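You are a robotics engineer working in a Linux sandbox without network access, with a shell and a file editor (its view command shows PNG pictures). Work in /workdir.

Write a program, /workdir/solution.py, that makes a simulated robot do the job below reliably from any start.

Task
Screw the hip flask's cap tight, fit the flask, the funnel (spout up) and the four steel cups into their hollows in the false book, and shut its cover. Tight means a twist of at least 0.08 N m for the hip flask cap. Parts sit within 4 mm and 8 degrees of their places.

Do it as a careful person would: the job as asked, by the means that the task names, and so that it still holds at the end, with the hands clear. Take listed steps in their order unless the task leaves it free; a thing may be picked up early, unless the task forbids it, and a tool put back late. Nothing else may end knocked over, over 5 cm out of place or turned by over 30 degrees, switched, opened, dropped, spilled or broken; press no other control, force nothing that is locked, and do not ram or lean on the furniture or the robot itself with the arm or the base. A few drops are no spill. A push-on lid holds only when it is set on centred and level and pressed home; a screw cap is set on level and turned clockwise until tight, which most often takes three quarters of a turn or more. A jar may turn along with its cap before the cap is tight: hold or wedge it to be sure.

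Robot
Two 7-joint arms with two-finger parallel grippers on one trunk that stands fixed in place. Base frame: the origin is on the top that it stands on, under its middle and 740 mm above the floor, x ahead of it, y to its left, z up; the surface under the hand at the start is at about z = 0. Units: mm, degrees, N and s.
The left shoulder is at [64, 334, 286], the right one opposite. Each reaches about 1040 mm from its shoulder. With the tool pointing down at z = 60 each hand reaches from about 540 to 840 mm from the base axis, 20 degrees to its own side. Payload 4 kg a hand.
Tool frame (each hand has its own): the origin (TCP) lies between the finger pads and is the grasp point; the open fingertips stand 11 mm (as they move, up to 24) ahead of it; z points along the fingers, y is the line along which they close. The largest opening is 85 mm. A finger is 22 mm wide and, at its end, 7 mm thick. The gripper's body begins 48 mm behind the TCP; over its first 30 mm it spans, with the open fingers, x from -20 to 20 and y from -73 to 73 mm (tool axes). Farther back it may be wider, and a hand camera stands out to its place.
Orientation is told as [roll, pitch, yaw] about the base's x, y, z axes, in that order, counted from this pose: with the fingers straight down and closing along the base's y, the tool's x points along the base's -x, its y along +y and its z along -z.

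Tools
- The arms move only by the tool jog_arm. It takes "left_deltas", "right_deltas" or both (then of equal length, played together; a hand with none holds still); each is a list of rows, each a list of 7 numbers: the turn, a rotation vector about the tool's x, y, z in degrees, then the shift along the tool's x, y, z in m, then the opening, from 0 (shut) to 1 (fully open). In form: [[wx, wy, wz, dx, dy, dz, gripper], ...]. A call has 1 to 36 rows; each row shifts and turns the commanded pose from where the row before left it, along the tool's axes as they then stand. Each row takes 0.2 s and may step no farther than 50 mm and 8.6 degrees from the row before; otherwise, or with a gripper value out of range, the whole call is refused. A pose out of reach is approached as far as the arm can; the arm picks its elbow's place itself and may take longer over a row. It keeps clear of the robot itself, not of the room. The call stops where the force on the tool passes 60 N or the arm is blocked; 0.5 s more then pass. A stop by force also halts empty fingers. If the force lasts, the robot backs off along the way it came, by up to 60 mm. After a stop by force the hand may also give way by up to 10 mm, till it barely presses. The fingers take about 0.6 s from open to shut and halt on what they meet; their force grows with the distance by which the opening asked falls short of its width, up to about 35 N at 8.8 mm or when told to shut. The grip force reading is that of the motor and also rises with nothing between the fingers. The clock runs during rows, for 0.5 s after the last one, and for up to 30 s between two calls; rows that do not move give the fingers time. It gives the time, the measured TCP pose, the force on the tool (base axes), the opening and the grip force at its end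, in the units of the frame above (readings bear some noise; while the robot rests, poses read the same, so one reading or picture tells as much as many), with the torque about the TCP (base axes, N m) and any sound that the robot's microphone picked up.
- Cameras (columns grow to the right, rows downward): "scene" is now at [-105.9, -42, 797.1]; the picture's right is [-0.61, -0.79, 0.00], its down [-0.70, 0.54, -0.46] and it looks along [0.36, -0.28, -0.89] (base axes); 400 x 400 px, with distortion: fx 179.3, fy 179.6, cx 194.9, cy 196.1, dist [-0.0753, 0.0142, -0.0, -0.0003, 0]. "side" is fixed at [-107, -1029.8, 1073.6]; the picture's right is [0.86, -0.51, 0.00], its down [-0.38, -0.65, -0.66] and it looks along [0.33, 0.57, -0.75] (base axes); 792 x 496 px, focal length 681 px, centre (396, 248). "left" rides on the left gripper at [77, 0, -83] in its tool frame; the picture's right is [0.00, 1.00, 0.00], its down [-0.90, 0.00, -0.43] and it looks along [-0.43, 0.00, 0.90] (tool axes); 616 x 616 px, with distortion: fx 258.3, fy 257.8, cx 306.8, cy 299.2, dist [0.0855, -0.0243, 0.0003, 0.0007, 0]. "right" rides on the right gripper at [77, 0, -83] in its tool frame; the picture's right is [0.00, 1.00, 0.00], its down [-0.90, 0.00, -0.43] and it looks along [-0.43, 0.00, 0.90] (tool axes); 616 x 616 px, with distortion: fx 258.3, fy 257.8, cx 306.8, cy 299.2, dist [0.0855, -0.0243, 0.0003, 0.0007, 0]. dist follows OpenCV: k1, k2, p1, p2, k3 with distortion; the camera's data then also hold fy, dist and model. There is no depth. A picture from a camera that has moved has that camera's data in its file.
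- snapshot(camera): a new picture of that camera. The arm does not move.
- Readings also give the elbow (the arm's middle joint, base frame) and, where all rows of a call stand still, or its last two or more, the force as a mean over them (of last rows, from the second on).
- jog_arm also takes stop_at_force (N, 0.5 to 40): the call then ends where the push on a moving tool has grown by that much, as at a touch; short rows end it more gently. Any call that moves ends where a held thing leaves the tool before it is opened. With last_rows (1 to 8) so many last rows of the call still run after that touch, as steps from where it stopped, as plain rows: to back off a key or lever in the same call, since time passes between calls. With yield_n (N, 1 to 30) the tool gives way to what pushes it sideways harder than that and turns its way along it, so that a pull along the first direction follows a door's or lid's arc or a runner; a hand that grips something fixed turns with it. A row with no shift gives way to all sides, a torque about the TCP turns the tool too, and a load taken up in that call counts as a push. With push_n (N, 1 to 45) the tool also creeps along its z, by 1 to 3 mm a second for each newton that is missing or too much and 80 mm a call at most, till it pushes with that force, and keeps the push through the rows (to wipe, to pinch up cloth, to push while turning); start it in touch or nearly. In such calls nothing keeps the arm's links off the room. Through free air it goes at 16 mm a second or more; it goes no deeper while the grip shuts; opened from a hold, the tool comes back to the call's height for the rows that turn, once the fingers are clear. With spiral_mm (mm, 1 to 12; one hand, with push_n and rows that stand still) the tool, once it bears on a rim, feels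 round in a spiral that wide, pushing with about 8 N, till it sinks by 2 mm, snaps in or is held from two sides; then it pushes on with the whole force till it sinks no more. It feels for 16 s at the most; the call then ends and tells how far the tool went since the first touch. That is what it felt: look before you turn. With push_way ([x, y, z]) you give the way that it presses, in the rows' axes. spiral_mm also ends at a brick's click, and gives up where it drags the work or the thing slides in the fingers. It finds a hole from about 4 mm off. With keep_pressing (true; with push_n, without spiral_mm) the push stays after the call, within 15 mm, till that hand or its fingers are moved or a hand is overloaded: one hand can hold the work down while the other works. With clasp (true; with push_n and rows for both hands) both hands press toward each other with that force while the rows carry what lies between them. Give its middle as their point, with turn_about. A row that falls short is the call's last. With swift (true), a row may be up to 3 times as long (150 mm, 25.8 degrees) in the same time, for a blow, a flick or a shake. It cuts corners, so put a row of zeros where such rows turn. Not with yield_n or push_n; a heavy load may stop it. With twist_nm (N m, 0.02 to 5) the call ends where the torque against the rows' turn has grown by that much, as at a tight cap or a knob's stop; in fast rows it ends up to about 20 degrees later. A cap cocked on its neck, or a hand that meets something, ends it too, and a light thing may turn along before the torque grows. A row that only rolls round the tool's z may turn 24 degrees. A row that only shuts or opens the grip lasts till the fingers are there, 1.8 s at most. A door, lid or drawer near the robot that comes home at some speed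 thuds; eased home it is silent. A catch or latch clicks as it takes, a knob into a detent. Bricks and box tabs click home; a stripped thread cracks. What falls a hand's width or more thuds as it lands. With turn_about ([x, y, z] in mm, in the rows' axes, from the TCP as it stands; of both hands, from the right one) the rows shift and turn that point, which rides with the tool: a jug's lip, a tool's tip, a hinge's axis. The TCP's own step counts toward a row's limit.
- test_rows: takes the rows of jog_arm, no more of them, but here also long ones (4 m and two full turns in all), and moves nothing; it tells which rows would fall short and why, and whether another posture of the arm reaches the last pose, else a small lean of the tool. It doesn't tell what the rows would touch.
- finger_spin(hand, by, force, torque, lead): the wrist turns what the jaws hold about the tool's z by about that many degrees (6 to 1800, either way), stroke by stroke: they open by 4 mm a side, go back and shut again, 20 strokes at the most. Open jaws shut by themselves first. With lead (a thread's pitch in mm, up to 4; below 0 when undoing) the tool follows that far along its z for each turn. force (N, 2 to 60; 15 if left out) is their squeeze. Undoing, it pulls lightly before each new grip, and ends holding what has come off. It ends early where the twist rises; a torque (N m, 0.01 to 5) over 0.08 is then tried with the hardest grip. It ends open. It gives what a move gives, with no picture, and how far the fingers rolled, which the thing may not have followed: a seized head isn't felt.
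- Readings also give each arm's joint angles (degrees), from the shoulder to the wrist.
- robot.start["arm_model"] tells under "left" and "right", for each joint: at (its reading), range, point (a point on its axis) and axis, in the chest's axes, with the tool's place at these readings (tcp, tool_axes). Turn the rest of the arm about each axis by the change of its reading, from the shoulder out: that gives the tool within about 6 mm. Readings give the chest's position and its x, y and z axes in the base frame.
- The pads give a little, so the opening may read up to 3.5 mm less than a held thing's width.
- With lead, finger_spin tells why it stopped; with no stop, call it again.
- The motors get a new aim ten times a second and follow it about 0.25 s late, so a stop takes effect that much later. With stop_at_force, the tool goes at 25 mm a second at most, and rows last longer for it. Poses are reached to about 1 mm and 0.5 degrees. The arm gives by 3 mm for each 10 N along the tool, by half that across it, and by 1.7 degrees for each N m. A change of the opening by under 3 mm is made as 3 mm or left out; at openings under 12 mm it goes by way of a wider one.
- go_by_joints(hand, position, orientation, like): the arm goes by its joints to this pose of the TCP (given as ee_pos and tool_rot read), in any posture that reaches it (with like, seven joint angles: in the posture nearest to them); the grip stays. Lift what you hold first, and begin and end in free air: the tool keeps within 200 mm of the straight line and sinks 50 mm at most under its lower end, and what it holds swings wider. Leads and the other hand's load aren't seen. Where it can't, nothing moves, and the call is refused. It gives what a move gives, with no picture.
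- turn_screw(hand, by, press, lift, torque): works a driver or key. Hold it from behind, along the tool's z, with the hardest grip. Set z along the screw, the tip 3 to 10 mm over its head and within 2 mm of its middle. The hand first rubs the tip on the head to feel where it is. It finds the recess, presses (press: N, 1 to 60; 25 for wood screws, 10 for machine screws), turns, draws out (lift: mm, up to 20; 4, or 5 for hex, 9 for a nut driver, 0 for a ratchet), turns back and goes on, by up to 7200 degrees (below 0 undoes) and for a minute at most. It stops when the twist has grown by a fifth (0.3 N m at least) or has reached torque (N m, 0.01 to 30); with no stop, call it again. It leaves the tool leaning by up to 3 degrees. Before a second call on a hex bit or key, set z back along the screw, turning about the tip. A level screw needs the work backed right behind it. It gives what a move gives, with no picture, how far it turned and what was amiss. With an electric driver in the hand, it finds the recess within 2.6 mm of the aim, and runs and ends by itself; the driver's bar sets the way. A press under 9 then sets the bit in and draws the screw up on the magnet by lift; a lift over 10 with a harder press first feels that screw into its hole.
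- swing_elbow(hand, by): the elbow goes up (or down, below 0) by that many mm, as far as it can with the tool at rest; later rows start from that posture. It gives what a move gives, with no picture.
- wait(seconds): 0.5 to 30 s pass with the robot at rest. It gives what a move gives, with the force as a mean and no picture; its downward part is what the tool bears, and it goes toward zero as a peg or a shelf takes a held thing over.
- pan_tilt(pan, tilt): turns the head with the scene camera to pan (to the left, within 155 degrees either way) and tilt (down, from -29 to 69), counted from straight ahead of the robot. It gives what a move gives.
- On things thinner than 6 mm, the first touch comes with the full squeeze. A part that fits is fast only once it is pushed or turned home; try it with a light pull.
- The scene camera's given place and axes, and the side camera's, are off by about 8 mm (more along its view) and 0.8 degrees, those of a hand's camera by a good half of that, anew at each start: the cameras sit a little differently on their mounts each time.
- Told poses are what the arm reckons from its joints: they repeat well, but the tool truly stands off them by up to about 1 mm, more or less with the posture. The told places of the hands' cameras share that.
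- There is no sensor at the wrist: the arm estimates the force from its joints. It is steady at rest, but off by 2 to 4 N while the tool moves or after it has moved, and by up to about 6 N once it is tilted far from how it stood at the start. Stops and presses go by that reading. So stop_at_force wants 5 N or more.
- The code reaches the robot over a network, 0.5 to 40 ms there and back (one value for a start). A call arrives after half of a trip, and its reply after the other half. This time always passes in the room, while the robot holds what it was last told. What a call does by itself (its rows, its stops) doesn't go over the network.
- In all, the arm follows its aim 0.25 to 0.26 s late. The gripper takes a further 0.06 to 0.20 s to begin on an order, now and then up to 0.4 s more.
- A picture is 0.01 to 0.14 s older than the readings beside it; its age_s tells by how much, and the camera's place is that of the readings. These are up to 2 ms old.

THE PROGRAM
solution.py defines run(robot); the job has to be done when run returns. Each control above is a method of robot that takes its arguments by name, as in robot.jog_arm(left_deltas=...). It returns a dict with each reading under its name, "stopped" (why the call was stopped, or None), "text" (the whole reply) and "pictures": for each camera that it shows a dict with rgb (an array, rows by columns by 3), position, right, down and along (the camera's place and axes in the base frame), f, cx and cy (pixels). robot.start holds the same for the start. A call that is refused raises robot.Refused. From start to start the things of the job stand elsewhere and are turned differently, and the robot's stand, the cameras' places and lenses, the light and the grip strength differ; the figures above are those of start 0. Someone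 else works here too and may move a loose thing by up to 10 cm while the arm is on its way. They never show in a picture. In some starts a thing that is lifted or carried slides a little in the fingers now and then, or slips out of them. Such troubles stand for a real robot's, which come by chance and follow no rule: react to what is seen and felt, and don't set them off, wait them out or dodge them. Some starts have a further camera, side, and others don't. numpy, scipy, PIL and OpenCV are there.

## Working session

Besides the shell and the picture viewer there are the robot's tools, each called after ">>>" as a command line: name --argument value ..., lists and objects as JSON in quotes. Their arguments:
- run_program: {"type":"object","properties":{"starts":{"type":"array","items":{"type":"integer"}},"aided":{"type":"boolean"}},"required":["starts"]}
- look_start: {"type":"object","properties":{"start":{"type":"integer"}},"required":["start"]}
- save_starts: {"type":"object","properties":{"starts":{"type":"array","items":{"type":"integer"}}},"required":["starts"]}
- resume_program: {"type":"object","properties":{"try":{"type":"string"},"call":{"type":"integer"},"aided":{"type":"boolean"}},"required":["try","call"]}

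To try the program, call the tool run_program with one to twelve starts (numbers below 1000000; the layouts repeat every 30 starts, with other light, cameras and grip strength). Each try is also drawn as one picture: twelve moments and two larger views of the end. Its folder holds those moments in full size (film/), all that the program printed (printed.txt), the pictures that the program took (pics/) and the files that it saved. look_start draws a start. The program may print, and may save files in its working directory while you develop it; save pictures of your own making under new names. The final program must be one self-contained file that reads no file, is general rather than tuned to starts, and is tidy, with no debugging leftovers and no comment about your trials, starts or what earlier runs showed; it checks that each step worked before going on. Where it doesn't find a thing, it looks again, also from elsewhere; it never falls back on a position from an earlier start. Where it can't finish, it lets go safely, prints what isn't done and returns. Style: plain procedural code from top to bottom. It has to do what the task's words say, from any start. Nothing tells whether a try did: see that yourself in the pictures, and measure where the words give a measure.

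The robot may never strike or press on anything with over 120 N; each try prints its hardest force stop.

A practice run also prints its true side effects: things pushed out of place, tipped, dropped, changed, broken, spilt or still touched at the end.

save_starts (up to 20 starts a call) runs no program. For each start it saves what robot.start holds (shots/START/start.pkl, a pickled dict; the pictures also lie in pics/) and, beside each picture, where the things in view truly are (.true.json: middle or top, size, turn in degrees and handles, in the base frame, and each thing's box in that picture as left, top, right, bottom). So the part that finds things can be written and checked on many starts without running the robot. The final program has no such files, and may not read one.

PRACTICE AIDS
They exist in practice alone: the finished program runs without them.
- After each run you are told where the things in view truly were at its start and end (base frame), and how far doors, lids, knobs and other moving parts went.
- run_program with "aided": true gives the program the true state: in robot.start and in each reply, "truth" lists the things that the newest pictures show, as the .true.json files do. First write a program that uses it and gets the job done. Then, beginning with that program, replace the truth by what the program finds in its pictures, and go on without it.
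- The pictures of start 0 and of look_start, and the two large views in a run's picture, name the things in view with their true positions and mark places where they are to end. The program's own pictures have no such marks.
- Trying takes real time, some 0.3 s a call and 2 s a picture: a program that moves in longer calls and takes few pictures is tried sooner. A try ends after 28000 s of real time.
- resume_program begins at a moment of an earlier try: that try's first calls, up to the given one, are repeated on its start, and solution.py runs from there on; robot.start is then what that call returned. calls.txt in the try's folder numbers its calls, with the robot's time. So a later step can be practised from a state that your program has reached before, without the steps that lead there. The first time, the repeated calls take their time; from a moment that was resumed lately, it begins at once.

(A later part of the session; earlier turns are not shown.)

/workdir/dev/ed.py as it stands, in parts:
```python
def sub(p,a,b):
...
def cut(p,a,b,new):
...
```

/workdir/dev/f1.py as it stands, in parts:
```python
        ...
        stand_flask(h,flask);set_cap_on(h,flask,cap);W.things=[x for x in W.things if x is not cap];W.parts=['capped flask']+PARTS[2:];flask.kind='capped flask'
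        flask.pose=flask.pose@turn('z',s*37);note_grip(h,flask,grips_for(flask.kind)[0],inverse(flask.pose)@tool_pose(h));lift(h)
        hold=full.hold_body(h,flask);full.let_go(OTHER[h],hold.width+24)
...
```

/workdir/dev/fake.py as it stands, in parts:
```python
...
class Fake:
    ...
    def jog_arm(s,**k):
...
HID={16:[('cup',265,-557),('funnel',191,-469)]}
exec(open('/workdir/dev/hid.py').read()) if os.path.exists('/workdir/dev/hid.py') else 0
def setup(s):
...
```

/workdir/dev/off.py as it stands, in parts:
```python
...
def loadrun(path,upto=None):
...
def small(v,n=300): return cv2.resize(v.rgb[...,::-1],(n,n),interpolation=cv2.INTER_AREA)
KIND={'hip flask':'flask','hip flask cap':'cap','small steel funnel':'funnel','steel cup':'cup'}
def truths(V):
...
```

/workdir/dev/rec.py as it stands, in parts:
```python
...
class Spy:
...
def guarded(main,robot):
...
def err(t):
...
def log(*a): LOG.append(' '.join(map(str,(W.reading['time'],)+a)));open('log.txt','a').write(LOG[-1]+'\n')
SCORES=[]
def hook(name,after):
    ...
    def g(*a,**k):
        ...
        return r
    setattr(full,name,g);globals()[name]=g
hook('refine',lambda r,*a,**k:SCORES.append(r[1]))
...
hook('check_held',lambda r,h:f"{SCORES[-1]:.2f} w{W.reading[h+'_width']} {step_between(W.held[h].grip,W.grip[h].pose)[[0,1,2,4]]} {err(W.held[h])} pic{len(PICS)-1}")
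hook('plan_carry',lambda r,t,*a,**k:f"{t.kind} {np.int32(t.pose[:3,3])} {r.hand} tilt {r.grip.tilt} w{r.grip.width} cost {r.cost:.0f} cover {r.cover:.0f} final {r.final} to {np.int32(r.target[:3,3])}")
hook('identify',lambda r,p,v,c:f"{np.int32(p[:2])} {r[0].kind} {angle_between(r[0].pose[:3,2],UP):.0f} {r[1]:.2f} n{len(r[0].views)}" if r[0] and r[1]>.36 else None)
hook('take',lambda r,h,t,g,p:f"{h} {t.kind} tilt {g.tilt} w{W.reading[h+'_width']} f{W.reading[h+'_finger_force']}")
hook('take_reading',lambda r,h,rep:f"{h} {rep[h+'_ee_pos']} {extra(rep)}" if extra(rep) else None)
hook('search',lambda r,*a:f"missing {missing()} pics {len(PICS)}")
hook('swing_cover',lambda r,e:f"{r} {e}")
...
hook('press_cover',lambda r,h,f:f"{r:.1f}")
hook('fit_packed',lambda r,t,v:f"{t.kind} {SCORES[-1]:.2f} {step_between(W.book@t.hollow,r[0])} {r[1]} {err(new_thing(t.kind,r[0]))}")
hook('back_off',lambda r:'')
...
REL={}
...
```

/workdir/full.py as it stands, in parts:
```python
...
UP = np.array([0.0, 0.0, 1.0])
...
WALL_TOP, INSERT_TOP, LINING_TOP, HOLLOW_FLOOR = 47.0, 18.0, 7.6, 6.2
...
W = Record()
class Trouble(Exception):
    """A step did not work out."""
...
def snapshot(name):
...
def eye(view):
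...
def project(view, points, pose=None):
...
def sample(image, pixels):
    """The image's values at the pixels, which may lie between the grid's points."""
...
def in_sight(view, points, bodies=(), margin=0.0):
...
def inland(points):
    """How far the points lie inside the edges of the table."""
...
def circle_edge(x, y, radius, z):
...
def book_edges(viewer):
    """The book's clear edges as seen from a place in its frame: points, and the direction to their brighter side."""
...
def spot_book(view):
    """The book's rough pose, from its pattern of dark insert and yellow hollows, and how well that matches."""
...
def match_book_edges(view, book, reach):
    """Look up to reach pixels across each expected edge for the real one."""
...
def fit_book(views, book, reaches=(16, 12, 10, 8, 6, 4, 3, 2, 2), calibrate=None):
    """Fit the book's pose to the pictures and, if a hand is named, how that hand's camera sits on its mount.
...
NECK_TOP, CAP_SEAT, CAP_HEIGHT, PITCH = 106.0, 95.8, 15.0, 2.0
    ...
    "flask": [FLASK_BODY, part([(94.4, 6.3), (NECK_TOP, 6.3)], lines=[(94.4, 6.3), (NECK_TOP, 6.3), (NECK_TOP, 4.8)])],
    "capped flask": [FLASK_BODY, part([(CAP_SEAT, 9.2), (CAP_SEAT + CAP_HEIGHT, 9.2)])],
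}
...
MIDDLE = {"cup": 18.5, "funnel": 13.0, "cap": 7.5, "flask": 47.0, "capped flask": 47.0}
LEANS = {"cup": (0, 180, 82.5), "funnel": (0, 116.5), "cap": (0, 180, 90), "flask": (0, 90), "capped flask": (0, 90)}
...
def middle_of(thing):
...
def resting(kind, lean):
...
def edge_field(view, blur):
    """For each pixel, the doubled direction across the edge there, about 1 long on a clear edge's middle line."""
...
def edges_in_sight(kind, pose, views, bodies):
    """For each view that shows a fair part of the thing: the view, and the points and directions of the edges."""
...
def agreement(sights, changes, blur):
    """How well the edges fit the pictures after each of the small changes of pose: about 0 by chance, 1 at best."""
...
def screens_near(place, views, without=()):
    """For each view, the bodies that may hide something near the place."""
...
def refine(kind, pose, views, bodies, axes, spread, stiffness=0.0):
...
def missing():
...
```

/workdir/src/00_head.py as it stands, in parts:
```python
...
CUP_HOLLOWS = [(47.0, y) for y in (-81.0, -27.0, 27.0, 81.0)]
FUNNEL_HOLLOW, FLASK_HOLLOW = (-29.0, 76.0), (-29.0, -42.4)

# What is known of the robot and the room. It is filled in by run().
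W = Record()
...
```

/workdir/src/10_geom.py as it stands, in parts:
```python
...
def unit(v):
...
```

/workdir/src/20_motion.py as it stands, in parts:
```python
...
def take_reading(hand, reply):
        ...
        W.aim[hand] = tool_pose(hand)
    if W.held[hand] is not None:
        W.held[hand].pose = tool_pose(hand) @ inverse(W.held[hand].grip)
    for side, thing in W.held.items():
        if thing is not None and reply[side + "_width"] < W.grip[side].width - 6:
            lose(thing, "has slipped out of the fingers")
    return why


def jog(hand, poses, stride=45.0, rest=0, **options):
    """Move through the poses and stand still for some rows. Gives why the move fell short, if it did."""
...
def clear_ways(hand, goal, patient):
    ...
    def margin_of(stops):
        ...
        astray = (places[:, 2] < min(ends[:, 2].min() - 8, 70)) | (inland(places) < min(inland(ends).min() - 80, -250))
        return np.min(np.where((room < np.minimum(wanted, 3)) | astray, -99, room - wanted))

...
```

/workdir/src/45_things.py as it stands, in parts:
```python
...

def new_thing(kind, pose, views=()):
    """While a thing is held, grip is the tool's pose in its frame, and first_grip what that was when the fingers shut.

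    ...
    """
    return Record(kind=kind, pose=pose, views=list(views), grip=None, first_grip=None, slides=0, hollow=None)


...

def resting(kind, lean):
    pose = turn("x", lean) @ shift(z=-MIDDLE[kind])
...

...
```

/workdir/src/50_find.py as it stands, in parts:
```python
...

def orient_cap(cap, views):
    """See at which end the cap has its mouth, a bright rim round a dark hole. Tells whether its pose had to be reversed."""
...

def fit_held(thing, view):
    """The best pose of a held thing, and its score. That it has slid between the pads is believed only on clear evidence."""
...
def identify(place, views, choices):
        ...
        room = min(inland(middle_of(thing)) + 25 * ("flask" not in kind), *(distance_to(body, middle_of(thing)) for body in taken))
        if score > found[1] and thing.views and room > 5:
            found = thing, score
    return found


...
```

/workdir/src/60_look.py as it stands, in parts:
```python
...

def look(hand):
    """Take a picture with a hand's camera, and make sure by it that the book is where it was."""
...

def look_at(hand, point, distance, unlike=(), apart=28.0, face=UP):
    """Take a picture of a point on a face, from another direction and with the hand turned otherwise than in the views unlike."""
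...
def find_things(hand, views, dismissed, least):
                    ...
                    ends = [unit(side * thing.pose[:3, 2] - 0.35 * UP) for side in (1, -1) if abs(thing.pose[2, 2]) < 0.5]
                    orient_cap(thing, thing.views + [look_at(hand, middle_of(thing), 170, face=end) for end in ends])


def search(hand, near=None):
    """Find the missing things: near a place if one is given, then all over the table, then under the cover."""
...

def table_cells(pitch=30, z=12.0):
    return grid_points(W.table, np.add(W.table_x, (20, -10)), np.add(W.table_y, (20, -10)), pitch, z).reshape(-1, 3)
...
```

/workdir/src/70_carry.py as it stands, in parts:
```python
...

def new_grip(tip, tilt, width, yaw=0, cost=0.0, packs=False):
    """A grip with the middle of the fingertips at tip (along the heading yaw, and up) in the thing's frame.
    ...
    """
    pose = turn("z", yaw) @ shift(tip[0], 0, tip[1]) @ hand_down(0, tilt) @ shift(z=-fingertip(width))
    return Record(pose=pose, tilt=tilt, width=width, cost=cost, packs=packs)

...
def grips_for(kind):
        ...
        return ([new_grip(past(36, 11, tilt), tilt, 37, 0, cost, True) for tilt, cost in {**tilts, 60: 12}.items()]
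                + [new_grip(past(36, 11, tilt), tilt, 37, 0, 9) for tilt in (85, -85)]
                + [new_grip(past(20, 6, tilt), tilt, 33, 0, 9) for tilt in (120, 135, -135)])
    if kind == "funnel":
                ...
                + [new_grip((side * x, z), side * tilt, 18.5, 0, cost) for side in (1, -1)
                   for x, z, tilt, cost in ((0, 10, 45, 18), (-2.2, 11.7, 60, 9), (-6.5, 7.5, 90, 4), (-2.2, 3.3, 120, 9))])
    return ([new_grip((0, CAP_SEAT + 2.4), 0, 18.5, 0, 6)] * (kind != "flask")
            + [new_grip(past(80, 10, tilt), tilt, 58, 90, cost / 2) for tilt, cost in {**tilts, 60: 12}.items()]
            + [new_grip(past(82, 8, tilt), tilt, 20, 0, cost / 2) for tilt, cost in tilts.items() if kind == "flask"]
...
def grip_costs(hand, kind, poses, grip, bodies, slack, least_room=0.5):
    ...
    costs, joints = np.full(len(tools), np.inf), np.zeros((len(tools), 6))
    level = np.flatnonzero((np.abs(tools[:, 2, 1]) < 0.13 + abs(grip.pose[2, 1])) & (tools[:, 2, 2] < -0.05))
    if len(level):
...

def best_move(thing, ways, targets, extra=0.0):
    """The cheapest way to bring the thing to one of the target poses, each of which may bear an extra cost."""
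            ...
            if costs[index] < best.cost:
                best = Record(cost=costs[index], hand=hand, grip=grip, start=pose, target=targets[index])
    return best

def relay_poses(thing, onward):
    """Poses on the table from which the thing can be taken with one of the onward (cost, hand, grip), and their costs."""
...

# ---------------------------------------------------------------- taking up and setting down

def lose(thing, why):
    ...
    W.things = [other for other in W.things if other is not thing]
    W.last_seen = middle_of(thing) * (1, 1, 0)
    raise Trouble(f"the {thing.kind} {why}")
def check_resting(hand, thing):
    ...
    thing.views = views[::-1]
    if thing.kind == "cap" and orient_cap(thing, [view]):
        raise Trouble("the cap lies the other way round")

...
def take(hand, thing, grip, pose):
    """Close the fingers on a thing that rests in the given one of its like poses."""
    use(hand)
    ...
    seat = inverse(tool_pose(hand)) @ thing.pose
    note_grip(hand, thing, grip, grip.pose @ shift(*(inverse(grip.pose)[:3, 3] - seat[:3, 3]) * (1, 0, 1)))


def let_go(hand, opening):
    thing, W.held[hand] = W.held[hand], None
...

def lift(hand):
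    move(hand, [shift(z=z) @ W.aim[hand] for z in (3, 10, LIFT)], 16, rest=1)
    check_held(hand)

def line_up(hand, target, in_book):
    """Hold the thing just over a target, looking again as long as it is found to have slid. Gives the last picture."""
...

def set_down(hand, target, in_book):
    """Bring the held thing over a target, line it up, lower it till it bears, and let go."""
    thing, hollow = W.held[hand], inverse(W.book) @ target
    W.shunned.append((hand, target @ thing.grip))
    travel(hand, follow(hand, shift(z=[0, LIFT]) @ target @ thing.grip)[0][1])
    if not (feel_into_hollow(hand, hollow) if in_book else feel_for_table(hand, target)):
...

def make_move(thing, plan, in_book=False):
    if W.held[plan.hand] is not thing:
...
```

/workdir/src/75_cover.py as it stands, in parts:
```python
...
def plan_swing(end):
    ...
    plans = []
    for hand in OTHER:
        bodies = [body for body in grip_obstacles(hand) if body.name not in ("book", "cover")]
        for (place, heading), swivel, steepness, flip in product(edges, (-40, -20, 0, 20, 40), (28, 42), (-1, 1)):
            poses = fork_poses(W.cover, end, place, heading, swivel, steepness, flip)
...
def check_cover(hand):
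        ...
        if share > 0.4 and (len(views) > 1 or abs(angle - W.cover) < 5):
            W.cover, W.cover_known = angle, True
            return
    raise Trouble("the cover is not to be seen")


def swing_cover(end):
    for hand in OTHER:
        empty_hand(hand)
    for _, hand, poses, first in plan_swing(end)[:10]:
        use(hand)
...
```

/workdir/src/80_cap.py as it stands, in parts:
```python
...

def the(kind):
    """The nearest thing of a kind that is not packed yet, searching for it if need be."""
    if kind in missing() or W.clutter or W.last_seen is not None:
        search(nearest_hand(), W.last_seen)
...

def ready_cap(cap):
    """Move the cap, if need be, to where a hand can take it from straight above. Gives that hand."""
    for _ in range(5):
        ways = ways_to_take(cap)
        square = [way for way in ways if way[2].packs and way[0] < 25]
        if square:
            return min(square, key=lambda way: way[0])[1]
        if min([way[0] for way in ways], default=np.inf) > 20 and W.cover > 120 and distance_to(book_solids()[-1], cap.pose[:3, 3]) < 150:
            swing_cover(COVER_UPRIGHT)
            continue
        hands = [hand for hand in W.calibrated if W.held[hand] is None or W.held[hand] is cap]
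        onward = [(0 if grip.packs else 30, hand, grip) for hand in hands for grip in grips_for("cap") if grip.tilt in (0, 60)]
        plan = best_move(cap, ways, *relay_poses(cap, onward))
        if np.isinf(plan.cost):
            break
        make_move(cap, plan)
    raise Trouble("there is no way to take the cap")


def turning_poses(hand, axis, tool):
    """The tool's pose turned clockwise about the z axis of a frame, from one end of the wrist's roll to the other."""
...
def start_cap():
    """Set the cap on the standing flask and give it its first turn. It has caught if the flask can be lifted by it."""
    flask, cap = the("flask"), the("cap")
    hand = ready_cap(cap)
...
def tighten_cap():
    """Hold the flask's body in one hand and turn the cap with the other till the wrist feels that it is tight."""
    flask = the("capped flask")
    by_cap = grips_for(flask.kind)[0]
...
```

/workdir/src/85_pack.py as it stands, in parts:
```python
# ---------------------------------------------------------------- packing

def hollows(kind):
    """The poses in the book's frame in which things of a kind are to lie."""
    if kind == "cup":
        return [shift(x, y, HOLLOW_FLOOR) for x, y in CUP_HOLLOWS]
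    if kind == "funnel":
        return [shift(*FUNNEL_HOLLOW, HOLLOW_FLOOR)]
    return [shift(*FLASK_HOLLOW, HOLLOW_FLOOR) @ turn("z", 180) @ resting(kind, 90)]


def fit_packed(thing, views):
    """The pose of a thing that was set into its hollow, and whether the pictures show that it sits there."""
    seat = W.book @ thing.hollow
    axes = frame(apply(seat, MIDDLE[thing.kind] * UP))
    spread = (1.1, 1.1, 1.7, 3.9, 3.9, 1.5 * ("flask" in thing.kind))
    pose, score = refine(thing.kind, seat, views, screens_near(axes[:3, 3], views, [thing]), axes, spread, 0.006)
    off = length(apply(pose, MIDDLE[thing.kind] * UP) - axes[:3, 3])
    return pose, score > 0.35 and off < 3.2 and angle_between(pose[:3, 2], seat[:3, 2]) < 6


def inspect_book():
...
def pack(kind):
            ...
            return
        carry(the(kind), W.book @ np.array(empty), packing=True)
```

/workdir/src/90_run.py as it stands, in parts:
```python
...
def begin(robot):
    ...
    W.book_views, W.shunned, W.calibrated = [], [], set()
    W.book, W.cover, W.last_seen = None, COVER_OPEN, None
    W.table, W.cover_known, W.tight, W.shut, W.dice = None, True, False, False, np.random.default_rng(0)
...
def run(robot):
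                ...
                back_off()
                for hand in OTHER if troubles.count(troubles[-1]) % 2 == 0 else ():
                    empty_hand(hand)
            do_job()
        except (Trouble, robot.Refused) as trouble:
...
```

View /workdir/v/a.png

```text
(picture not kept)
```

```bash
cd /workdir/dev && cat > /tmp/a.py <<'E'
import sys; sys.path.insert(0,'/workdir/dev')
from off import *
for run in ('031_start4','031_start7','029_start7','031_start29','029_start14'):
  V=loadrun(run);out=[]
  for i,v in enumerate(V):
    T=[t for t in v.truth or [] if t['name']=='hip flask' and t['centre'][2]<12]
    if not T: continue
    t=T[0];W.mount=V[-1].d['mount'];kind='flask' if run[-1]=='7' or run=='031_start4' else 'capped flask'
    c=[x for u in V[i:] for x in u.d['things'] if 'flask' in x.kind and length(middle_of(x)-t['centre'])<9]
    if not c or length(eye(v)-t['centre'])>450: continue
    P=[c[0].pose,c[0].pose@shift(z=94.4)@turn('y',180)];P.sort(key=lambda p:length(apply(p,53*UP)-t['centre']))
    r=[]
    for pose in P:
        S=edges_in_sight(kind,pose,[v],{id(v):v.screens})
        S=[(w,p[k],a[k]) for w,p,a in S if (k:=apply(inverse(pose),p)[:,2]>96.5).sum()>8]
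        r.append(round(float(agreement(S,shift(*combinations(*[(-1,-.5,0,.5,1)]*2)),0).max()),2) if S else None)
    if None not in r: out.append((int(length(eye(v)-t['centre'])),*r))
  print(run,sorted(out))
E
python3 /tmp/a.py
```

```text
031_start4 [(247, 0.36, 0.02), (334, 0.21, 0.07), (358, 0.41, -0.2), (417, 0.12, -0.04)]
031_start7 [(260, 0.33, -0.08), (261, 0.34, -0.03), (308, 0.37, -0.07), (361, 0.29, -0.0), (374, 0.26, -0.09), (391, 0.23, -0.04)]
029_start7 [(191, 0.47, 0.13), (203, 0.49, 0.06), (261, 0.33, -0.03), (308, 0.4, -0.04), (319, 0.35, 0.06), (376, 0.25, -0.09), (380, 0.15, 0.04)]
031_start29 [(192, 0.44, 0.06), (315, 0.23, -0.0), (320, 0.33, 0.05), (350, 0.26, -0.08), (376, 0.48, -0.14)]
029_start14 [(180, 0.42, -0.06), (309, 0.42, 0.11), (316, 0.36, 0.07), (341, 0.42, -0.04)]
```

```bash
cd /workdir/dev && cat > /tmp/e.py <<'E'
import sys; sys.path.insert(0,'/workdir/dev')
from ed import *
cut('50_find.py','def orient_cap','def fit_held','''def mouth_shows(pose, views):
    """How clearly the pictures show the cap's mouth, a bright rim round a dark hole, at the lower end of a pose."""
    rim, hole = (apply(pose, circle_edge(0, 0, radius, 0)[0]) for radius in (8.1, 6.0))
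    total = 0.0
    for view in views:
        sight = pose[:3, 3] - eye(view)
        facing = unit(sight) @ pose[:3, 2]
        if facing > 0.45 and in_sight(view, rim, view.screens).all():
            contrast = sample(view.colour, project(view, rim)) - sample(view.colour, project(view, hole))
            total += (np.median(contrast[:, 0]) - 0.2) * (600 * facing / length(sight)) ** 2
    return total


def neck_shows(kind, pose, views):
    """How well the edges of the flask's neck alone fit the pictures."""
    sights = []
    for view, points, along in edges_in_sight(kind, pose, views, {id(view): view.screens for view in views}):
        on_neck = apply(inverse(pose), points)[:, 2] > CAP_SEAT + 1
        sights.append((view, points[on_neck], along[on_neck]))
    return agreement(sights, shift(*combinations(*[(-1, -0.5, 0, 0.5, 1)] * 2)), 0).max()


def set_right_way_round(thing, views, doubt=0.0):
    """Cap and flask look much alike end for end: reverse the pose if the pictures say so. Tells whether they did."""
    reverse = thing.pose @ shift(z=2 * MIDDLE[thing.kind]) @ turn("y", 180)
    gain = 0.0
    if thing.kind == "cap":
        gain = mouth_shows(reverse, views) - mouth_shows(thing.pose, views)
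    elif "flask" in thing.kind and thing.pose[2, 2] < 0.8:
        gain = neck_shows(thing.kind, reverse, views) - neck_shows(thing.kind, thing.pose, views)
    if gain > doubt:
        thing.pose = reverse
    return gain > doubt


''')
sub('50_find.py','''        if score > found[1] and thing.views and room > 5:
            found = thing, score
''','''        if score > found[1] and thing.views and room > 5:
            set_right_way_round(thing, views)
            found = thing, score
''')
sub('60_look.py','orient_cap(thing, thing.views +','set_right_way_round(thing, thing.views +')
sub('70_carry.py','''    if thing.kind == "cap" and orient_cap(thing, [view]):
        raise Trouble("the cap lies the other way round")''','''    if set_right_way_round(thing, [view], 0.25):
        raise Trouble(f"the {thing.kind} lies the other way round")''')

# book re-measuring
cut('60_look.py','def look(hand):','def look_at','''def measure_book(view):
    """The book's pose by one picture, with the number and share of the edge points that agree. It is sought ever farther off."""
    fit = fit_book([view], W.book, (5, 3, 2))
    if fit[2] < 0.7:
        fit = max(fit, fit_book([view], W.book), key=lambda fit: fit[1])
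    if fit[2] < 0.4:
        fit = max(fit, fit_book([view], spot_book(view)[1]), key=lambda fit: fit[1])
    return fit


def look(hand):
    """Take a picture with a hand's camera, and make sure by it that the book is where it was."""
    view = snapshot(hand)
    if hand in W.calibrated and W.cover > 80 and match_book_edges(view, W.book, 2)[3] > 110:
        book, count, share = measure_book(view)
        moved = length(step_between(W.book, book))
        if share > 0.5 and moved < 1.5:
            W.book_views += [view] * (count > 140 and len(W.book_views) < 14)
        elif share > 0.5 and (count > 100 or moved > 3):
            W.book, W.book_views = book, []
            for thing in W.things:
                thing.pose = thing.pose if thing.hollow is None else book @ thing.hollow
            if moved > 10:
                raise Trouble("the book has been moved")
    return view


''')
sub('75_cover.py','''            W.cover, W.cover_known = angle, True
            return
''','''            W.cover, W.cover_known = angle, True
            if angle > 80:
                look_at(hand, apply(W.book, (0, 0, INSERT_TOP)), 240)
            return
''')

# relay planning
cut('70_carry.py','def relay_poses','# ---------------------------------------------------------------- taking up','''def relay_poses(thing, hands):
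    """Poses in which the thing could be put aside on the table, within good reach of one of the hands."""
    spots = free_spots(thing, 95 if "flask" in thing.kind else 70)
    reach = np.min([np.abs(length((spots - W.shoulder[hand])[:, :2]) - 450) for hand in hands], 0)
    way = length(spots - thing.pose[:3, 3]) + length(spots - W.book[:3, 3]) / 2 + reach
    rests = [turn("z", yaw) @ resting(thing.kind, lean) for lean in LEANS[thing.kind]
             if lean == 0 or "flask" in thing.kind or lean < angle_between(thing.pose[:3, 2], UP) + 60
             for yaw in (range(0, 360, 30) if lean % 180 or "flask" in thing.kind else (0,))]
    return (frame(spots[np.argsort(way)[:40:2]])[:, None] @ np.array(rests)).reshape(-1, 4, 4)


def handling_costs(hand, thing, poses, grip, slack=14):
    """What it costs to take up or set down the thing with a grip in each of the poses, from whichever side is best."""
    return grip_costs(hand, thing.kind, spun(thing.kind, poses), grip, grip_obstacles(hand, thing), slack)[0].min(1)


def plan_relay(thing, ways, onward, further=0):
    """A move to where the thing can be had with one of the onward (cost, hand, grip), after up to further more such moves."""
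    if not ways or not onward:
        return Record(cost=np.inf)
    hands = sorted({way[1] for way in onward + ways * further})
    poses = np.vstack([relay_poses(thing, [hand]) for hand in hands]) if further else relay_poses(thing, hands)
    costs = np.min([cost + handling_costs(hand, thing, poses, grip) for cost, hand, grip in onward], 0)
    moves = [handling_costs(hand, thing, poses, grip) + grip.cost / 2 for hand in hands for grip in grips_for(thing.kind) if further]
    for _ in range(further):
        costs = np.min([costs] + [at_poses + np.min(at_poses + costs) + 60 for at_poses in moves], 0)
    return best_move(thing, ways, poses, costs + 25)


def cover_choices():
    """While planning, suppose the cover as it is and then swung the other way. Yields what each costs."""
    now = W.cover
    try:
        yield 0
        W.cover = other_cover_angle()
        yield 18
    finally:
        W.cover = now


def plan_carry(thing, targets, packing):
    """The next move toward one of the targets: straight there, or to where the thing can be gripped anew."""
    plans, ways, onward = [], {}, []
    for toll in cover_choices():
        ways[toll] = [(cost + toll, *rest) for cost, *rest in ways_to_take(thing) if thing.grip is None or not toll]
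        plans.append(best_move(thing, [way for way in ways[toll] if way[2].packs or not packing], targets, final=True))
    if min(plan.cost for plan in plans) > 30:
        for toll in cover_choices():
            onward += [(handling_costs(hand, thing, targets, grip, 4).min() + grip.cost + toll + 8 * (hand not in W.calibrated), hand, grip)
                       for hand in OTHER for grip in grips_for(thing.kind) if grip.packs or not packing]
        onward = sorted((way for way in onward if np.isfinite(way[0])), key=lambda way: way[0])
        plans += [plan_relay(thing, ways[toll], onward[:10]) for toll in cover_choices()]
    if np.isinf(min(plan.cost for plan in plans)):
        plans += [plan_relay(thing, ways[toll], onward, 2) for toll in cover_choices()]
    return min(plans, key=lambda plan: plan.cost)


''')
sub('70_carry.py','def best_move(thing, ways, targets, extra=0.0):','def best_move(thing, ways, targets, extra=0.0, final=False):')
sub('70_carry.py','start=pose, target=targets[index])','start=pose, target=targets[index], cover=W.cover, final=final)')
cut('70_carry.py','def make_move(','','''def make_move(thing, plan, packing=False):
    """Carry out a planned move, or else the step that has to come before it. Tells whether the move itself was made."""
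    if np.isinf(plan.cost):
        make_room(thing)
    elif abs(plan.cover - W.cover) > 20:
        swing_cover(plan.cover)
    elif W.held[OTHER[plan.hand]] is None and not is_parked(OTHER[plan.hand]):
        park(OTHER[plan.hand])
    else:
        if W.held[plan.hand] is not thing:
            take(plan.hand, thing, plan.grip, plan.start)
        set_down(plan.hand, plan.target, packing and plan.final)
        return True
    return False


def put_aside(thing):
    """Bring a thing to any free place on the table. Tells whether there was a way."""
    for _ in range(3):
        ways = ways_to_take(thing)
        plan = best_move(thing, ways, relay_poses(thing, [way[1] for way in ways] or OTHER))
        if np.isinf(plan.cost) or make_move(thing, plan):
            return np.isfinite(plan.cost)
    return False


def make_room(thing):
    """For want of a way to move a thing, put it down if it is held, or else put a near neighbour of it aside."""
    loose = [other for other in W.things if other.hollow is None and (other is not thing or thing.grip is not None)]
    for other in sorted(loose, key=lambda other: length(middle_of(other) - middle_of(thing))):
        if length(middle_of(other) - middle_of(thing)) < 110 and put_aside(other):
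            return
    raise Trouble(f"there is no way to move the {thing.kind}")


def empty_hands(but=None):
    for thing in list(W.held.values()):
        if thing is not None and thing is not but and not put_aside(thing):
            raise Trouble(f"there is nowhere to put the {thing.kind}")


def carry(thing, targets, packing=False):
    """Bring a thing to one of the targets, which for packing are poses in the book's frame."""
    empty_hands(but=thing)
    for _ in range(10):
        plan = plan_carry(thing, W.book @ targets if packing else targets, packing)
        if make_move(thing, plan, packing) and plan.final:
            return
    raise Trouble(f"the {thing.kind} does not get any nearer to its place")


''')
sub('70_carry.py','''    W.shunned.append((hand, target @ thing.grip))
    travel''','''    if in_book and not W.grip[hand].packs:
        raise Trouble(f"the {thing.kind} has slid in the fingers")
    W.shunned.append((hand, target @ thing.grip))
    travel''')
sub('70_carry.py','''    """Close the fingers on a thing that rests in the given one of its like poses."""''','''    """Grip a thing that rests in the given one of its like poses, and lift it."""''')
sub('70_carry.py','''seat[:3, 3]) * (1, 0, 1)))
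''','''seat[:3, 3]) * (1, 0, 1)))
    move(hand, shift(z=[3, 10, LIFT]) @ W.aim[hand], 16, rest=1)
    check_held(hand)
''')
cut('70_carry.py','def lift(hand)','def line_up','')
sub('70_carry.py','< 0.13 + abs(grip.pose[2, 1])) &','< slant) &')
sub('70_carry.py','''    level = np.flatnonzero(''','''    slant = abs(grip.pose[2, 1]) + (0.6 if "flask" in kind else 0.135)
    level = np.flatnonzero(''')
sub('80_cap.py','''        lift(hand)
''','')
cut('80_cap.py','def ready_cap','def turning_poses','''def ready_cap(cap):
    """Move the cap, if need be, to where a hand can take it from straight above. Gives that hand."""
    empty_hands(but=cap)
    for _ in range(8):
        square = [min([way[:2] for way in ways_to_take(cap) if way[2].packs], default=(np.inf,)) for _ in cover_choices()]
        if square[0][0] < 25:
            return square[0][1]
        if square[1][0] < 20:
            swing_cover(other_cover_angle())
            continue
        onward = [(0, hand, grips_for("cap")[0]) for hand in sorted(W.calibrated)]
        plan = min([plan_relay(cap, [(cost + toll, *rest) for cost, *rest in ways_to_take(cap)], onward, 2)
                    for toll in cover_choices()], key=lambda plan: plan.cost)
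        if np.isinf(plan.cost) and np.isfinite(square[0][0]):
            return square[0][1]
        make_move(cap, plan)
    raise Trouble("there is no way to take the cap")


''')
sub('75_cover.py','''    for hand in OTHER:
        empty_hand(hand)
''','''    empty_hands()
''')
sub('85_pack.py','W.book @ np.array(empty), packing','np.array(empty), packing')
sub('90_run.py','''                for hand in OTHER if troubles.count(troubles[-1]) % 2 == 0 else ():
                    empty_hand(hand)
''','''                if troubles.count(troubles[-1]) % 2 == 0:
                    empty_hands()
''')
sub('90_run.py','        empty_hand(hand)\n','        empty_hands()\n')
# laden paths stay over the table
sub('20_motion.py','''        return np.min(np.where((room < np.minimum(wanted, 3)) | astray, -99, room - wanted))''',
'''        overhang = 0 if load is None else np.clip(min(inland(ends).min(), 70) - 10 - inland(places), 0, 140) / 20
        return np.min(np.where((room < np.minimum(wanted, 3)) | astray, -99, np.minimum(room - wanted, 0) - overhang))''')
# more grips
sub('70_carry.py','def new_grip(tip, tilt, width, yaw=0, cost=0.0, packs=False):','def new_grip(tip, tilt, width, yaw=0, cost=0.0, packs=False, then=np.eye(4)):')
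sub('70_carry.py','''@ shift(z=-fingertip(width))
    return Record(pose''','''@ shift(z=-fingertip(width)) @ then
    return Record(pose''')
sub('70_carry.py','''                + [new_grip(past(36, 11, tilt), tilt, 37, 0, 9) for tilt in (85, -85)]
                + [new_grip(past(20, 6, tilt), tilt, 33, 0, 9) for tilt in (120, 135, -135)])''',
'''                + [new_grip(past(34, 5, tilt), tilt, 37, 0, 14) for tilt in (60, 85, -85, 105)]
                + [new_grip(past(20, 6, tilt), tilt, 33, 0, 9) for tilt in (120, 135, -135, 180)]
                + [new_grip(past(18.5, 5, 90), 90, 37, 0, 35, then=turn("z", side)) for side in (90, -90)]
                + [new_grip((0, 27), 0, 6, 0, 35, then=shift(y=side)) for side in (15.4, -15.4)])''')
sub('70_carry.py','''(-2.2, 3.3, 120, 9))])''','''(-2.2, 3.3, 120, 9))]
                + [new_grip((0, 12.6), 180, 18.5, 0, 9)]
                + [new_grip((-6.5, 7.5), 90, 15, 0, 25, then=turn("z", side)) for side in (90, -90)])''')
sub('20_motion.py','< W.grip[side].width - 6:','< max(W.grip[side].width - 6, 1):')
E
python3 /tmp/e.py && sh build.sh; python3 names.py | tail -4; sed -i 's/;lift(h)$/;move(h,[shift(z=60)@W.aim[h]])/' f1.py; sed -i "s/hook('plan_carry',lambda r,t,\*a,\*\*k:f/hook('plan_carry',lambda r,t,*a,**k:'NONE' if np.isinf(r.cost) else f/" rec.py; timeout 570 sh fall.sh | cut -c1-200 | sed 's/~NOWAY/~X/g; s/ M[0-9]*\][-0-9w]*//; s/ cov3.5 ok//' | awk '{printf "%s; ", $0}'
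```

```text
unused [] lines 2146 long 17
0 345s cpu31 RF-15 Rc0 RG70 RG96 cov91.0 RN-45 Ru-15 Ru-15 Lu-15 Lu-15 ~3 ~4; 1 313s cpu21 Rc-15 Rc0 RG70 RN-15 Ru-15 Ru-15 ~3 Lu15 ~4 cov91.0 Lu0; 2 281s cpu19 Rc0 RG78 RN-15 Ru-15 Ru-15 Ru-30 cov91.0 Lu0; 3 250s cpu14 RF15 Rc0 RG84 RN0 Ru15 Ru-15 Ru-15 Ru-30; 4 293s cpu20 RF84 Rc0 RG84 RN0 Ru0 Ru0 Ru-30 cov91.0 Ru-45 Ru0; 5 241s cpu15 Rc0 RG84 RN0 Ru-15 Ru-15 Ru-15 Ru-15; 6 273s cpu18 Rc0 ~3 RG84 RN0 Ru0 Ru0 Ru-30 cov91.0 Ru-30 Ru0; 7 326s cpu35 Rc90 Rc60 RF84 Rc0 ~4 ~6 RG84 RN0 Ru0 Ru-15 Ru-15 Ru-45; 8 247s cpu12 Rc0 ~5 ~3 RG78 RN0 Ru0 Ru0 Ru-30 Ru-45 Ru0; 9 238s cpu14 Rc0 RG84 RN0 Ru0 Ru-15 Ru-15 Ru-30; 10 298s cpu17 Rc0 LG84 LN-15 Lu0 ~3 Lu15 ~5 Ru0 cov91.0 Ru-15; 11 237s cpu15 Rc0 RG84 RN-15 Ru-15 Ru-15 Ru-30 cov91.0 Ru-15; 12 244s cpu12 Rc0 RG78 RN0 Ru-15 Ru-15 Ru-15 Ru-30; 13 234s cpu13 Rc0 RG84 RN0 Ru0 Ru-15 Ru-15 Ru-30; 14 262s cpu18 Lc0 LG84 LN15 Lu0 Lu-15 Lu-15 cov91.0 Ru0; 15 334s cpu16 RF-45 ~3 Lc0 ~3 LG84 RN-15 Ru-15 Ru-30 Ru-30 ~3 Lu-15 ~4 cov91.0 cov3.5; 16 294s cpu18 Rc0 RG84 cov91.0 RN-15 Ru0 Ru-15 Ru0 ~3 Lu-15; 17 228s cpu14 Rc0 RG84 RN-30 Ru-15 Ru-15 Ru-15 Ru-15; 18 264s cpu19 Rc-15 Rc0 RG78 RN0 Ru0 Ru-15 Ru-15 Ru-30; 19 267s cpu17 RF-45 Rc0 RG84 RN-15 Ru-15 Ru-15 Ru-15 Ru-45; 20 224s cpu13 Rc0 RG84 RN-15 Ru-15 Ru-15 Ru-30 Ru-45; 21 302s cpu17 Rc0 RG78 RN0 Ru15 Ru-15 Ru-15 cov91.0 Lu0 ~5; 22 230s cpu13 Rc0 RG78 RN0 Ru0 Ru0 Ru-15 Ru-30; 23 276s cpu16 Rc0 RG84 RN-15 Ru0 Ru0 Ru-15 Lu-15; 24 262s cpu17 Rc0 RG78 RN0 Ru0 Ru-15 cov91.0 Ru-15 Ru-45 Ru-15; 25 249s cpu14 Rc0 RG84 RN-15 Ru-15 Ru-15 Ru-15 Ru-30; 26 253s cpu19 Rc-30 Rc0 RG84 RN0 Ru-15 Ru-15 Ru-30 Ru-45; 27 284s cpu14 Rc0 RG78 RN-15 Ru0 Ru0 Ru-30 Lu-15; 28 261s cpu14 RF-30 Rc0 RG78 RN0 Ru-15 Ru-15 ~4 Ru-30 Ru-30; 29 278s cpu14 cov91.0 Rc0 cov150.0 RG84 RN-15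 Ru-15 Ru-15 Ru-30 Ru-45; 
```

```bash
cd /workdir/dev && cat > /tmp/e.py <<'E'
import sys; sys.path.insert(0,'/workdir/dev')
from ed import *
cut('70_carry.py','def set_down(','def make_move','''def set_down(hand, target, hollow):
    """Bring the held thing over a target on the table or else over a hollow, lower it till it bears, and let go."""
    thing, in_book = W.held[hand], hollow is not None
    if in_book and not W.grip[hand].packs:
        raise Trouble(f"the {thing.kind} has slid in the fingers")
    tool = (W.book @ hollow if in_book else target) @ thing.grip
    W.shunned.append((hand, tool))
    travel(hand, follow(hand, shift(z=[0, LIFT]) @ tool)[0][1])
    if not (feel_into_hollow(hand, hollow) if in_book else feel_for_table(hand, target)):
        W.grip[hand].packs = False
        raise Trouble(f"the {thing.kind} does not go down into its place")
    W.shunned.pop()
    thing.pose, thing.hollow = W.book @ hollow if in_book else target, hollow
    let_go(hand, W.grip[hand].width + (5 if in_book else 9))
    if not in_book:
        check_resting(hand, thing)


''')
sub('70_carry.py','''        if W.held[plan.hand] is not thing:
            take(plan.hand, thing, plan.grip, plan.start)
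        set_down(plan.hand, plan.target, packing and plan.final)
''','''        hollow = inverse(W.book) @ plan.target if packing and plan.final else None
        if W.held[plan.hand] is not thing:
            take(plan.hand, thing, plan.grip, plan.start)
        set_down(plan.hand, plan.target, hollow)
''')
sub('45_things.py','''def resting(kind, lean):''','''def skin_points(kind, spacing):
    """Points all over a thing's sides."""
    rings = []
    for p in SHAPES[kind]:
        heights = np.linspace(p.profile[0, 0], p.profile[-1, 0], int(np.ptp(p.profile[:, 0]) / spacing) + 2)
        rings += [ring(p.core, np.interp(z, *p.profile.T), spacing)[0] + z * UP for z in heights]
    return np.vstack(rings)


def resting(kind, lean):''')
open('/workdir/src/55_fallen.py','w').write('''# ---------------------------------------------------------------- finding things in the book

def hollows(kind):
    """The poses in the book's frame in which things of a kind are to lie."""
    poses = {"cup": [shift(x, y, HOLLOW_FLOOR) for x, y in CUP_HOLLOWS], "funnel": [shift(*FUNNEL_HOLLOW, HOLLOW_FLOOR)],
             "capped flask": [shift(*FLASK_HOLLOW, HOLLOW_FLOOR) @ turn("z", 180) @ resting("flask", 90)]}
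    return poses.get(kind, [])


def empty_hollows(kind):
    filled = [thing.hollow[:3, 3] for thing in W.things if thing.hollow is not None]
    return [hollow for hollow in hollows(kind) if all(length(hollow[:3, 3] - place) > 20 for place in filled)]


def sits_in_hollow(thing, views, least):
    """Whether the pictures show the thing well seated in its hollow."""
    seat = W.book @ thing.hollow
    axes = frame(apply(seat, MIDDLE[thing.kind] * UP))
    spread = (1.1, 1.1, 1.7, 3.9, 3.9, 1.5 * ("flask" in thing.kind))
    pose, score = refine(thing.kind, seat, views, screens_near(axes[:3, 3], views, [thing]), axes, spread, 0.006)
    off = length(apply(pose, MIDDLE[thing.kind] * UP) - axes[:3, 3])
    return score > least and off < 3.2 and angle_between(pose[:3, 2], seat[:3, 2]) < 6


def relief():
    """The height of the book with its cover and contents, for each mm of its frame, counted from RELIEF_CORNER."""
    x, y = np.mgrid[RELIEF_CORNER[0]:180, RELIEF_CORNER[1]:-RELIEF_CORNER[1]]
    sunk = (np.abs(x - FLASK_HOLLOW[0]) < np.where(y < 6, 30, 12)) & (np.abs(y + 31) < 60)
    for (a, b), radius in [(FUNNEL_HOLLOW, 20.4)] + [(hollow, 16.2) for hollow in CUP_HOLLOWS]:
        sunk |= np.hypot(x - a, y - b) < radius
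    on_cover = (x < HINGE[0]) & (x > HINGE[0] + COVER_WIDTH * np.cos(np.radians(W.cover))) & (np.abs(y) < 122) & (W.cover > 120)
    height = np.select([sunk, (np.abs(x) < 78) & (np.abs(y) < 111), (np.abs(x + 2) < 89) & (np.abs(y) < 119), on_cover],
                       [HOLLOW_FLOOR, INSERT_TOP, WALL_TOP, HINGE[2] + 2.5 + (x - HINGE[0]) * np.tan(np.radians(W.cover))])
    for thing in W.things:
        points = apply(inverse(W.book) @ thing.pose, skin_points(thing.kind, 1.0)) - (*RELIEF_CORNER, 0)
        points = points[np.all((points[:, :2] > 0) & (points[:, :2] < height.shape), 1) & (thing.grip is None)]
        np.maximum.at(height, tuple(points[:, :2].astype(int).T), points[:, 2])
    return height.astype(np.float32)


def attitudes(kind):
    """The ways in which a thing may lie on uneven ground, with its middle at the origin."""
    if "flask" in kind:
        yaw, lean, roll = combinations(np.arange(0, 180, 10), (0, 54, 66, 78, 90, 102, 114, 126), (-28, -14, 0, 14, 28))
    else:
        yaw, lean, roll = np.array([(yaw, lean, 0) for lean in np.linspace(0, 180, 14) for yaw
                                    in np.linspace(0, 360, 1 + int(24 * np.sin(np.radians(lean))), endpoint=False)]).T
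    return turn("z", yaw) @ turn("x", lean) @ turn("z", roll) @ shift(z=-MIDDLE[kind])


def fit_fallen(kind, views, span):
    """The thing that best fits the pictures when it lies anyhow on the book, within a span of the book's x, and its score."""
    height, skin, rough = relief(), skin_points(kind, 7 if "flask" in kind else 4), []
    bodies = {id(view): view.screens for view in views}
    for xs, ys in product(np.array_split(np.arange(*span, 3), 2), np.array_split(np.arange(-111, 112, 3), 2)):
        x, y = combinations(xs, ys)
        for attitude in attitudes(kind):
            points = apply(attitude, skin)
            i, j = (0.94 * points[:, :2] - RELIEF_CORNER).round().astype(int).T
            z = np.max(height[x[:, None] + i, y[:, None] + j] - points[:, 2].astype(np.float32), 1)
            places = apply(W.book, np.c_[x, y, z])
            pose = frame(np.median(places, 0) + 15 * UP, (W.book @ attitude)[:3, :3]) @ shift(z=-MIDDLE[kind])
            shifts = frame(places - apply(pose, MIDDLE[kind] * UP))
            scores = agreement(edges_in_sight(kind, pose, views, bodies), shifts, "unexplained")
            rough.append((scores.max(), shifts[np.argmax(scores)] @ pose))
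    spread = (1.1, 1.1, 1.1, 3.9, 3.9, 3.9 * ("flask" in kind))
    fits = [refine(kind, pose, views, bodies, pose @ shift(z=MIDDLE[kind]), spread, 0.002)
            for _, pose in sorted(rough, key=lambda fit: -fit[0])[:16]]
    pose, score = max(fits, key=lambda fit: fit[1])
    thing = new_thing(kind, pose, views)
    set_right_way_round(thing, views)
    return thing, score


def blank_known_edges(view):
    """Give a view an edge field without the edges of the book and of the things that are known."""
    keep = np.ones(view.blind.shape, np.float32)
    edges = [(W.book, points, np.cross(UP, brighter)) for points, brighter in [book_edges(apply(inverse(W.book), eye(view)))]]
    edges += [(thing.pose, *outline(thing.kind, apply(inverse(thing.pose), eye(view)))) for thing in W.things]
    for pose, points, along in edges:
        ends = project(view, apply(pose, points[:, None] + [[-4], [4]] * along[:, None]))
        cv2.polylines(keep, ends.clip(-999, 9999).round().astype(np.int32), False, 0, 3)
    view.fields["unexplained"] = cv2.GaussianBlur(edge_field(view, 0) * keep[..., None], (0, 0), 1.6)


def find_on_book(views, span):
    """Add the missing things that the views show in their hollows or lying on the book."""
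    for kind in missing():
        seated = [new_thing(kind, W.book @ hollow, hollow=hollow) for hollow in empty_hollows(kind)]
        found = [thing for thing in seated if span[0] > HINGE[0] and sits_in_hollow(thing, views, 0.45)]
        if not found:
            for view in views:
                blank_known_edges(view)
            thing, score = fit_fallen(kind, views, span)
            found = [thing] * bool(score > 0.4)
        W.things += found[:1]


''')
sub('00_head.py','FUNNEL_HOLLOW, FLASK_HOLLOW = (-29.0, 76.0), (-29.0, -42.4)\n','FUNNEL_HOLLOW, FLASK_HOLLOW = (-29.0, 76.0), (-29.0, -42.4)\nRELIEF_CORNER = (-330, -200)\n')
sub('45_things.py','def new_thing(kind, pose, views=()):','def new_thing(kind, pose, views=(), hollow=None):')
sub('45_things.py','slides=0, hollow=None)','slides=0, hollow=hollow)')
open('/workdir/src/85_pack.py','w').write('''# ---------------------------------------------------------------- packing

def pack(kind):
    """Fill all the hollows for a kind of thing."""
    while empty_hollows(kind):
        find_missing(kind)
        if empty_hollows(kind):
            carry(the(kind), np.array(empty_hollows(kind)), packing=True)


def inspect_book():
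    """Look into the book from three sides, to see that all that is packed sits in its hollow."""
    hand = nearest_hand()
    use(hand)
    views = close_views(hand, apply(W.book, (0, 0, 25)), 3, 220)
    for thing in W.things:
        if not sits_in_hollow(thing, views, 0.35):
            lose(thing, "does not sit in its hollow")


''')
cut('80_cap.py','def the(kind)','    loose = [','''def the(kind):
    """The handiest thing of a kind that is not packed yet."""
''')
sub('80_cap.py','''    flask, cap = the("flask"), the("cap")''','''    find_missing("flask", "cap")
    flask, cap = the("flask"), the("cap")''')
sub('80_cap.py','''    flask = the("capped flask")''','''    find_missing("capped flask")
    flask = the("capped flask")''')
cut('60_look.py','def search(hand','def table_cells','''def search_book(hand):
    """Look for missing things in the book and on its open cover."""
    for span, height in (((-78, 85), 25), ((-240, -90), 95))[:1 + (W.cover > 120)]:
        if missing():
            find_on_book(close_views(hand, apply(W.book, (np.mean(span), 0, height)), 3, 220), span)


def find_missing(*kinds):
    """Search, if a thing of these kinds is missing or any has been lost: where it was seen last, all over, under the cover."""
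    if not (set(kinds) & set(missing()) or W.clutter or W.last_seen):
        return
    hand, cells = nearest_hand(), table_cells()
    x, y, _ = apply(inverse(W.book), cells).T
    under_cover = cells[(x < -100) & (x > -260) & (np.abs(y) < 130)]
    nearby = cells[np.min([length(cells - place) for place in W.last_seen] + [np.full(len(cells), np.inf)], 0) < 150]
    over_book = any(distance_to(body, place) < 50 for body in book_solids() for place in W.last_seen)
    tallest = 115 if any("flask" in kind for kind in missing()) else 40
    W.clutter = [block(W.table, W.table_x, W.table_y, (0, tallest), name="unseen")]
    use(hand)
    views, dismissed = [view for view in W.book_views if not W.things], []
    for area, least_gain in ((nearby, 8), (cells, 60), (cells, 5), (under_cover, 3)):
        if missing() and len(area):
            if area is under_cover and W.cover > 100:
                swing_cover(COVER_UPRIGHT)
                use(hand)
                dismissed = []
            survey(hand, area, views, least_gain)
            refit_camera(hand)
            find_things(hand, views, dismissed, 0.4 if area is under_cover else 0.45)
            if area is under_cover or area is nearby and over_book:
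                search_book(hand)
    W.clutter, W.last_seen = [], []


''')
sub('90_run.py','W.last_seen = None, COVER_OPEN, None','W.last_seen = None, COVER_OPEN, []')
sub('70_carry.py','W.last_seen = middle_of(thing) * (1, 1, 0)','W.last_seen.append(middle_of(thing))')
sub('60_look.py','[length(cells - place) for place in W.last_seen]','[length((cells - place)[:, :2]) for place in W.last_seen]')
sub('60_look.py','distance_to(body, place) < 50 for body in book_solids() for place in W.last_seen)','distance_to(block(W.book, (-250, 90), (-122, 122), (0, 999)), place) < 40 for place in W.last_seen)')
cut('20_motion.py','''    if W.held[hand] is not None:
        W.held[hand].pose''','    return why\n\n\ndef jog','''    for side, thing in W.held.items():
        if thing is not None:
            before, thing.pose = middle_of(thing), tool_pose(side) @ inverse(thing.grip) if side == hand else thing.pose
            if reply[side + "_width"] < max(W.grip[side].width - 6, 1):
                W.last_seen += list(np.linspace(before, middle_of(thing), 6))
                lose(thing, "has slipped out of the fingers")
''')
E
python3 /tmp/e.py && sh build.sh; python3 names.py | tail -4
python3 - <<'E'
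p='/workdir/dev/rec.py';s=open(p).read()
s=s.replace("""hook('search',lambda r,*a:f"missing {missing()} pics {len(PICS)}")""","""hook('find_things',lambda r,*a:f"missing {missing()} pics {len(PICS)}")
hook('fit_fallen',lambda r,k,v,s:f"{k} {r[1]:.2f} {np.int32(apply(inverse(W.book),middle_of(r[0])))} {err(r[0])} pics {len(PICS)}")""")
i=s.index("hook('fit_packed'");j=s.index('\n',i)
s=s[:i]+"""hook('sits_in_hollow',lambda r,t,v,l:f"{t.kind} {SCORES[-1]:.2f} {r}")"""+s[j:]
s=s.replace("globals()[name]=g","globals()[name]=g")
s=s.replace("hook('take',lambda r,h,t,g,p:f\"{h} {t.kind} tilt {g.tilt} w","hook('note_grip',lambda r,h,t,g,p:REL.clear() or log('take',h,t.kind,'tilt',g.tilt,'w',W.reading[h+'_width']))\n#")
open(p,'w').write(s)
E
cat > sol_drop.py <<'E'
# practice harness: the fingers are opened on purpose over the book, to exercise the recovery
import sys; sys.path.insert(0,'/workdir/dev')
from rec import *
_travel=full.travel;DONE=[];SEEN=[]
def travel(hand,goal):
    t=W.held[hand];n=len(undone())
    if t is not None and W.tight and length(forward(hand,goal)[:2,3]-W.book[:2,3])<130 and n not in DONE:
        DONE.append(n);dice=np.random.default_rng(int(W.reading['time']*10))
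        _travel(hand,goal)
        for _ in range(50):
            p=apply(W.book,(dice.uniform(-70,75),dice.uniform(-100,100),0));d=(p-middle_of(t))*(1,1,0)
            T=frame(d+15*UP)@W.aim[hand];q=solve(hand,T,goal[3])
            if length(d)>25 and in_range(q) and clearance(hand,q[None],85,obstacles(hand),load_spheres(t))[0]>3: break
        else: return
        rows=rows_along(W.aim[hand],[shift(z=15)@W.aim[hand],T],W.opening[hand],30)
        rows[-1][6]=(W.grip[hand].width+12)/85;rows+=[[0]*6+[rows[-1][6]]]*4
        W.robot.jog_arm(**{hand+'_deltas':rows});W.aim[hand]=T;log('DROP',t.kind);W.opening[hand]=0;move(hand,[shift(z=30)@T],rest=3)
    _travel(hand,goal)
full.travel=travel
def run(robot): guarded(full.run,robot)
E
cd /workdir; python3 dev/f1.py 0 9 2>&1 | tail -3; cp dev/sol_drop.py solution.py
```

```text
unused [] lines 2246 long 16
9 238s cpu14 Rc0 RG0 M35]-75w20 RG84 RN0 Ru0 Ru-15 Ru-15 Ru-30 cov3.5 ok
```

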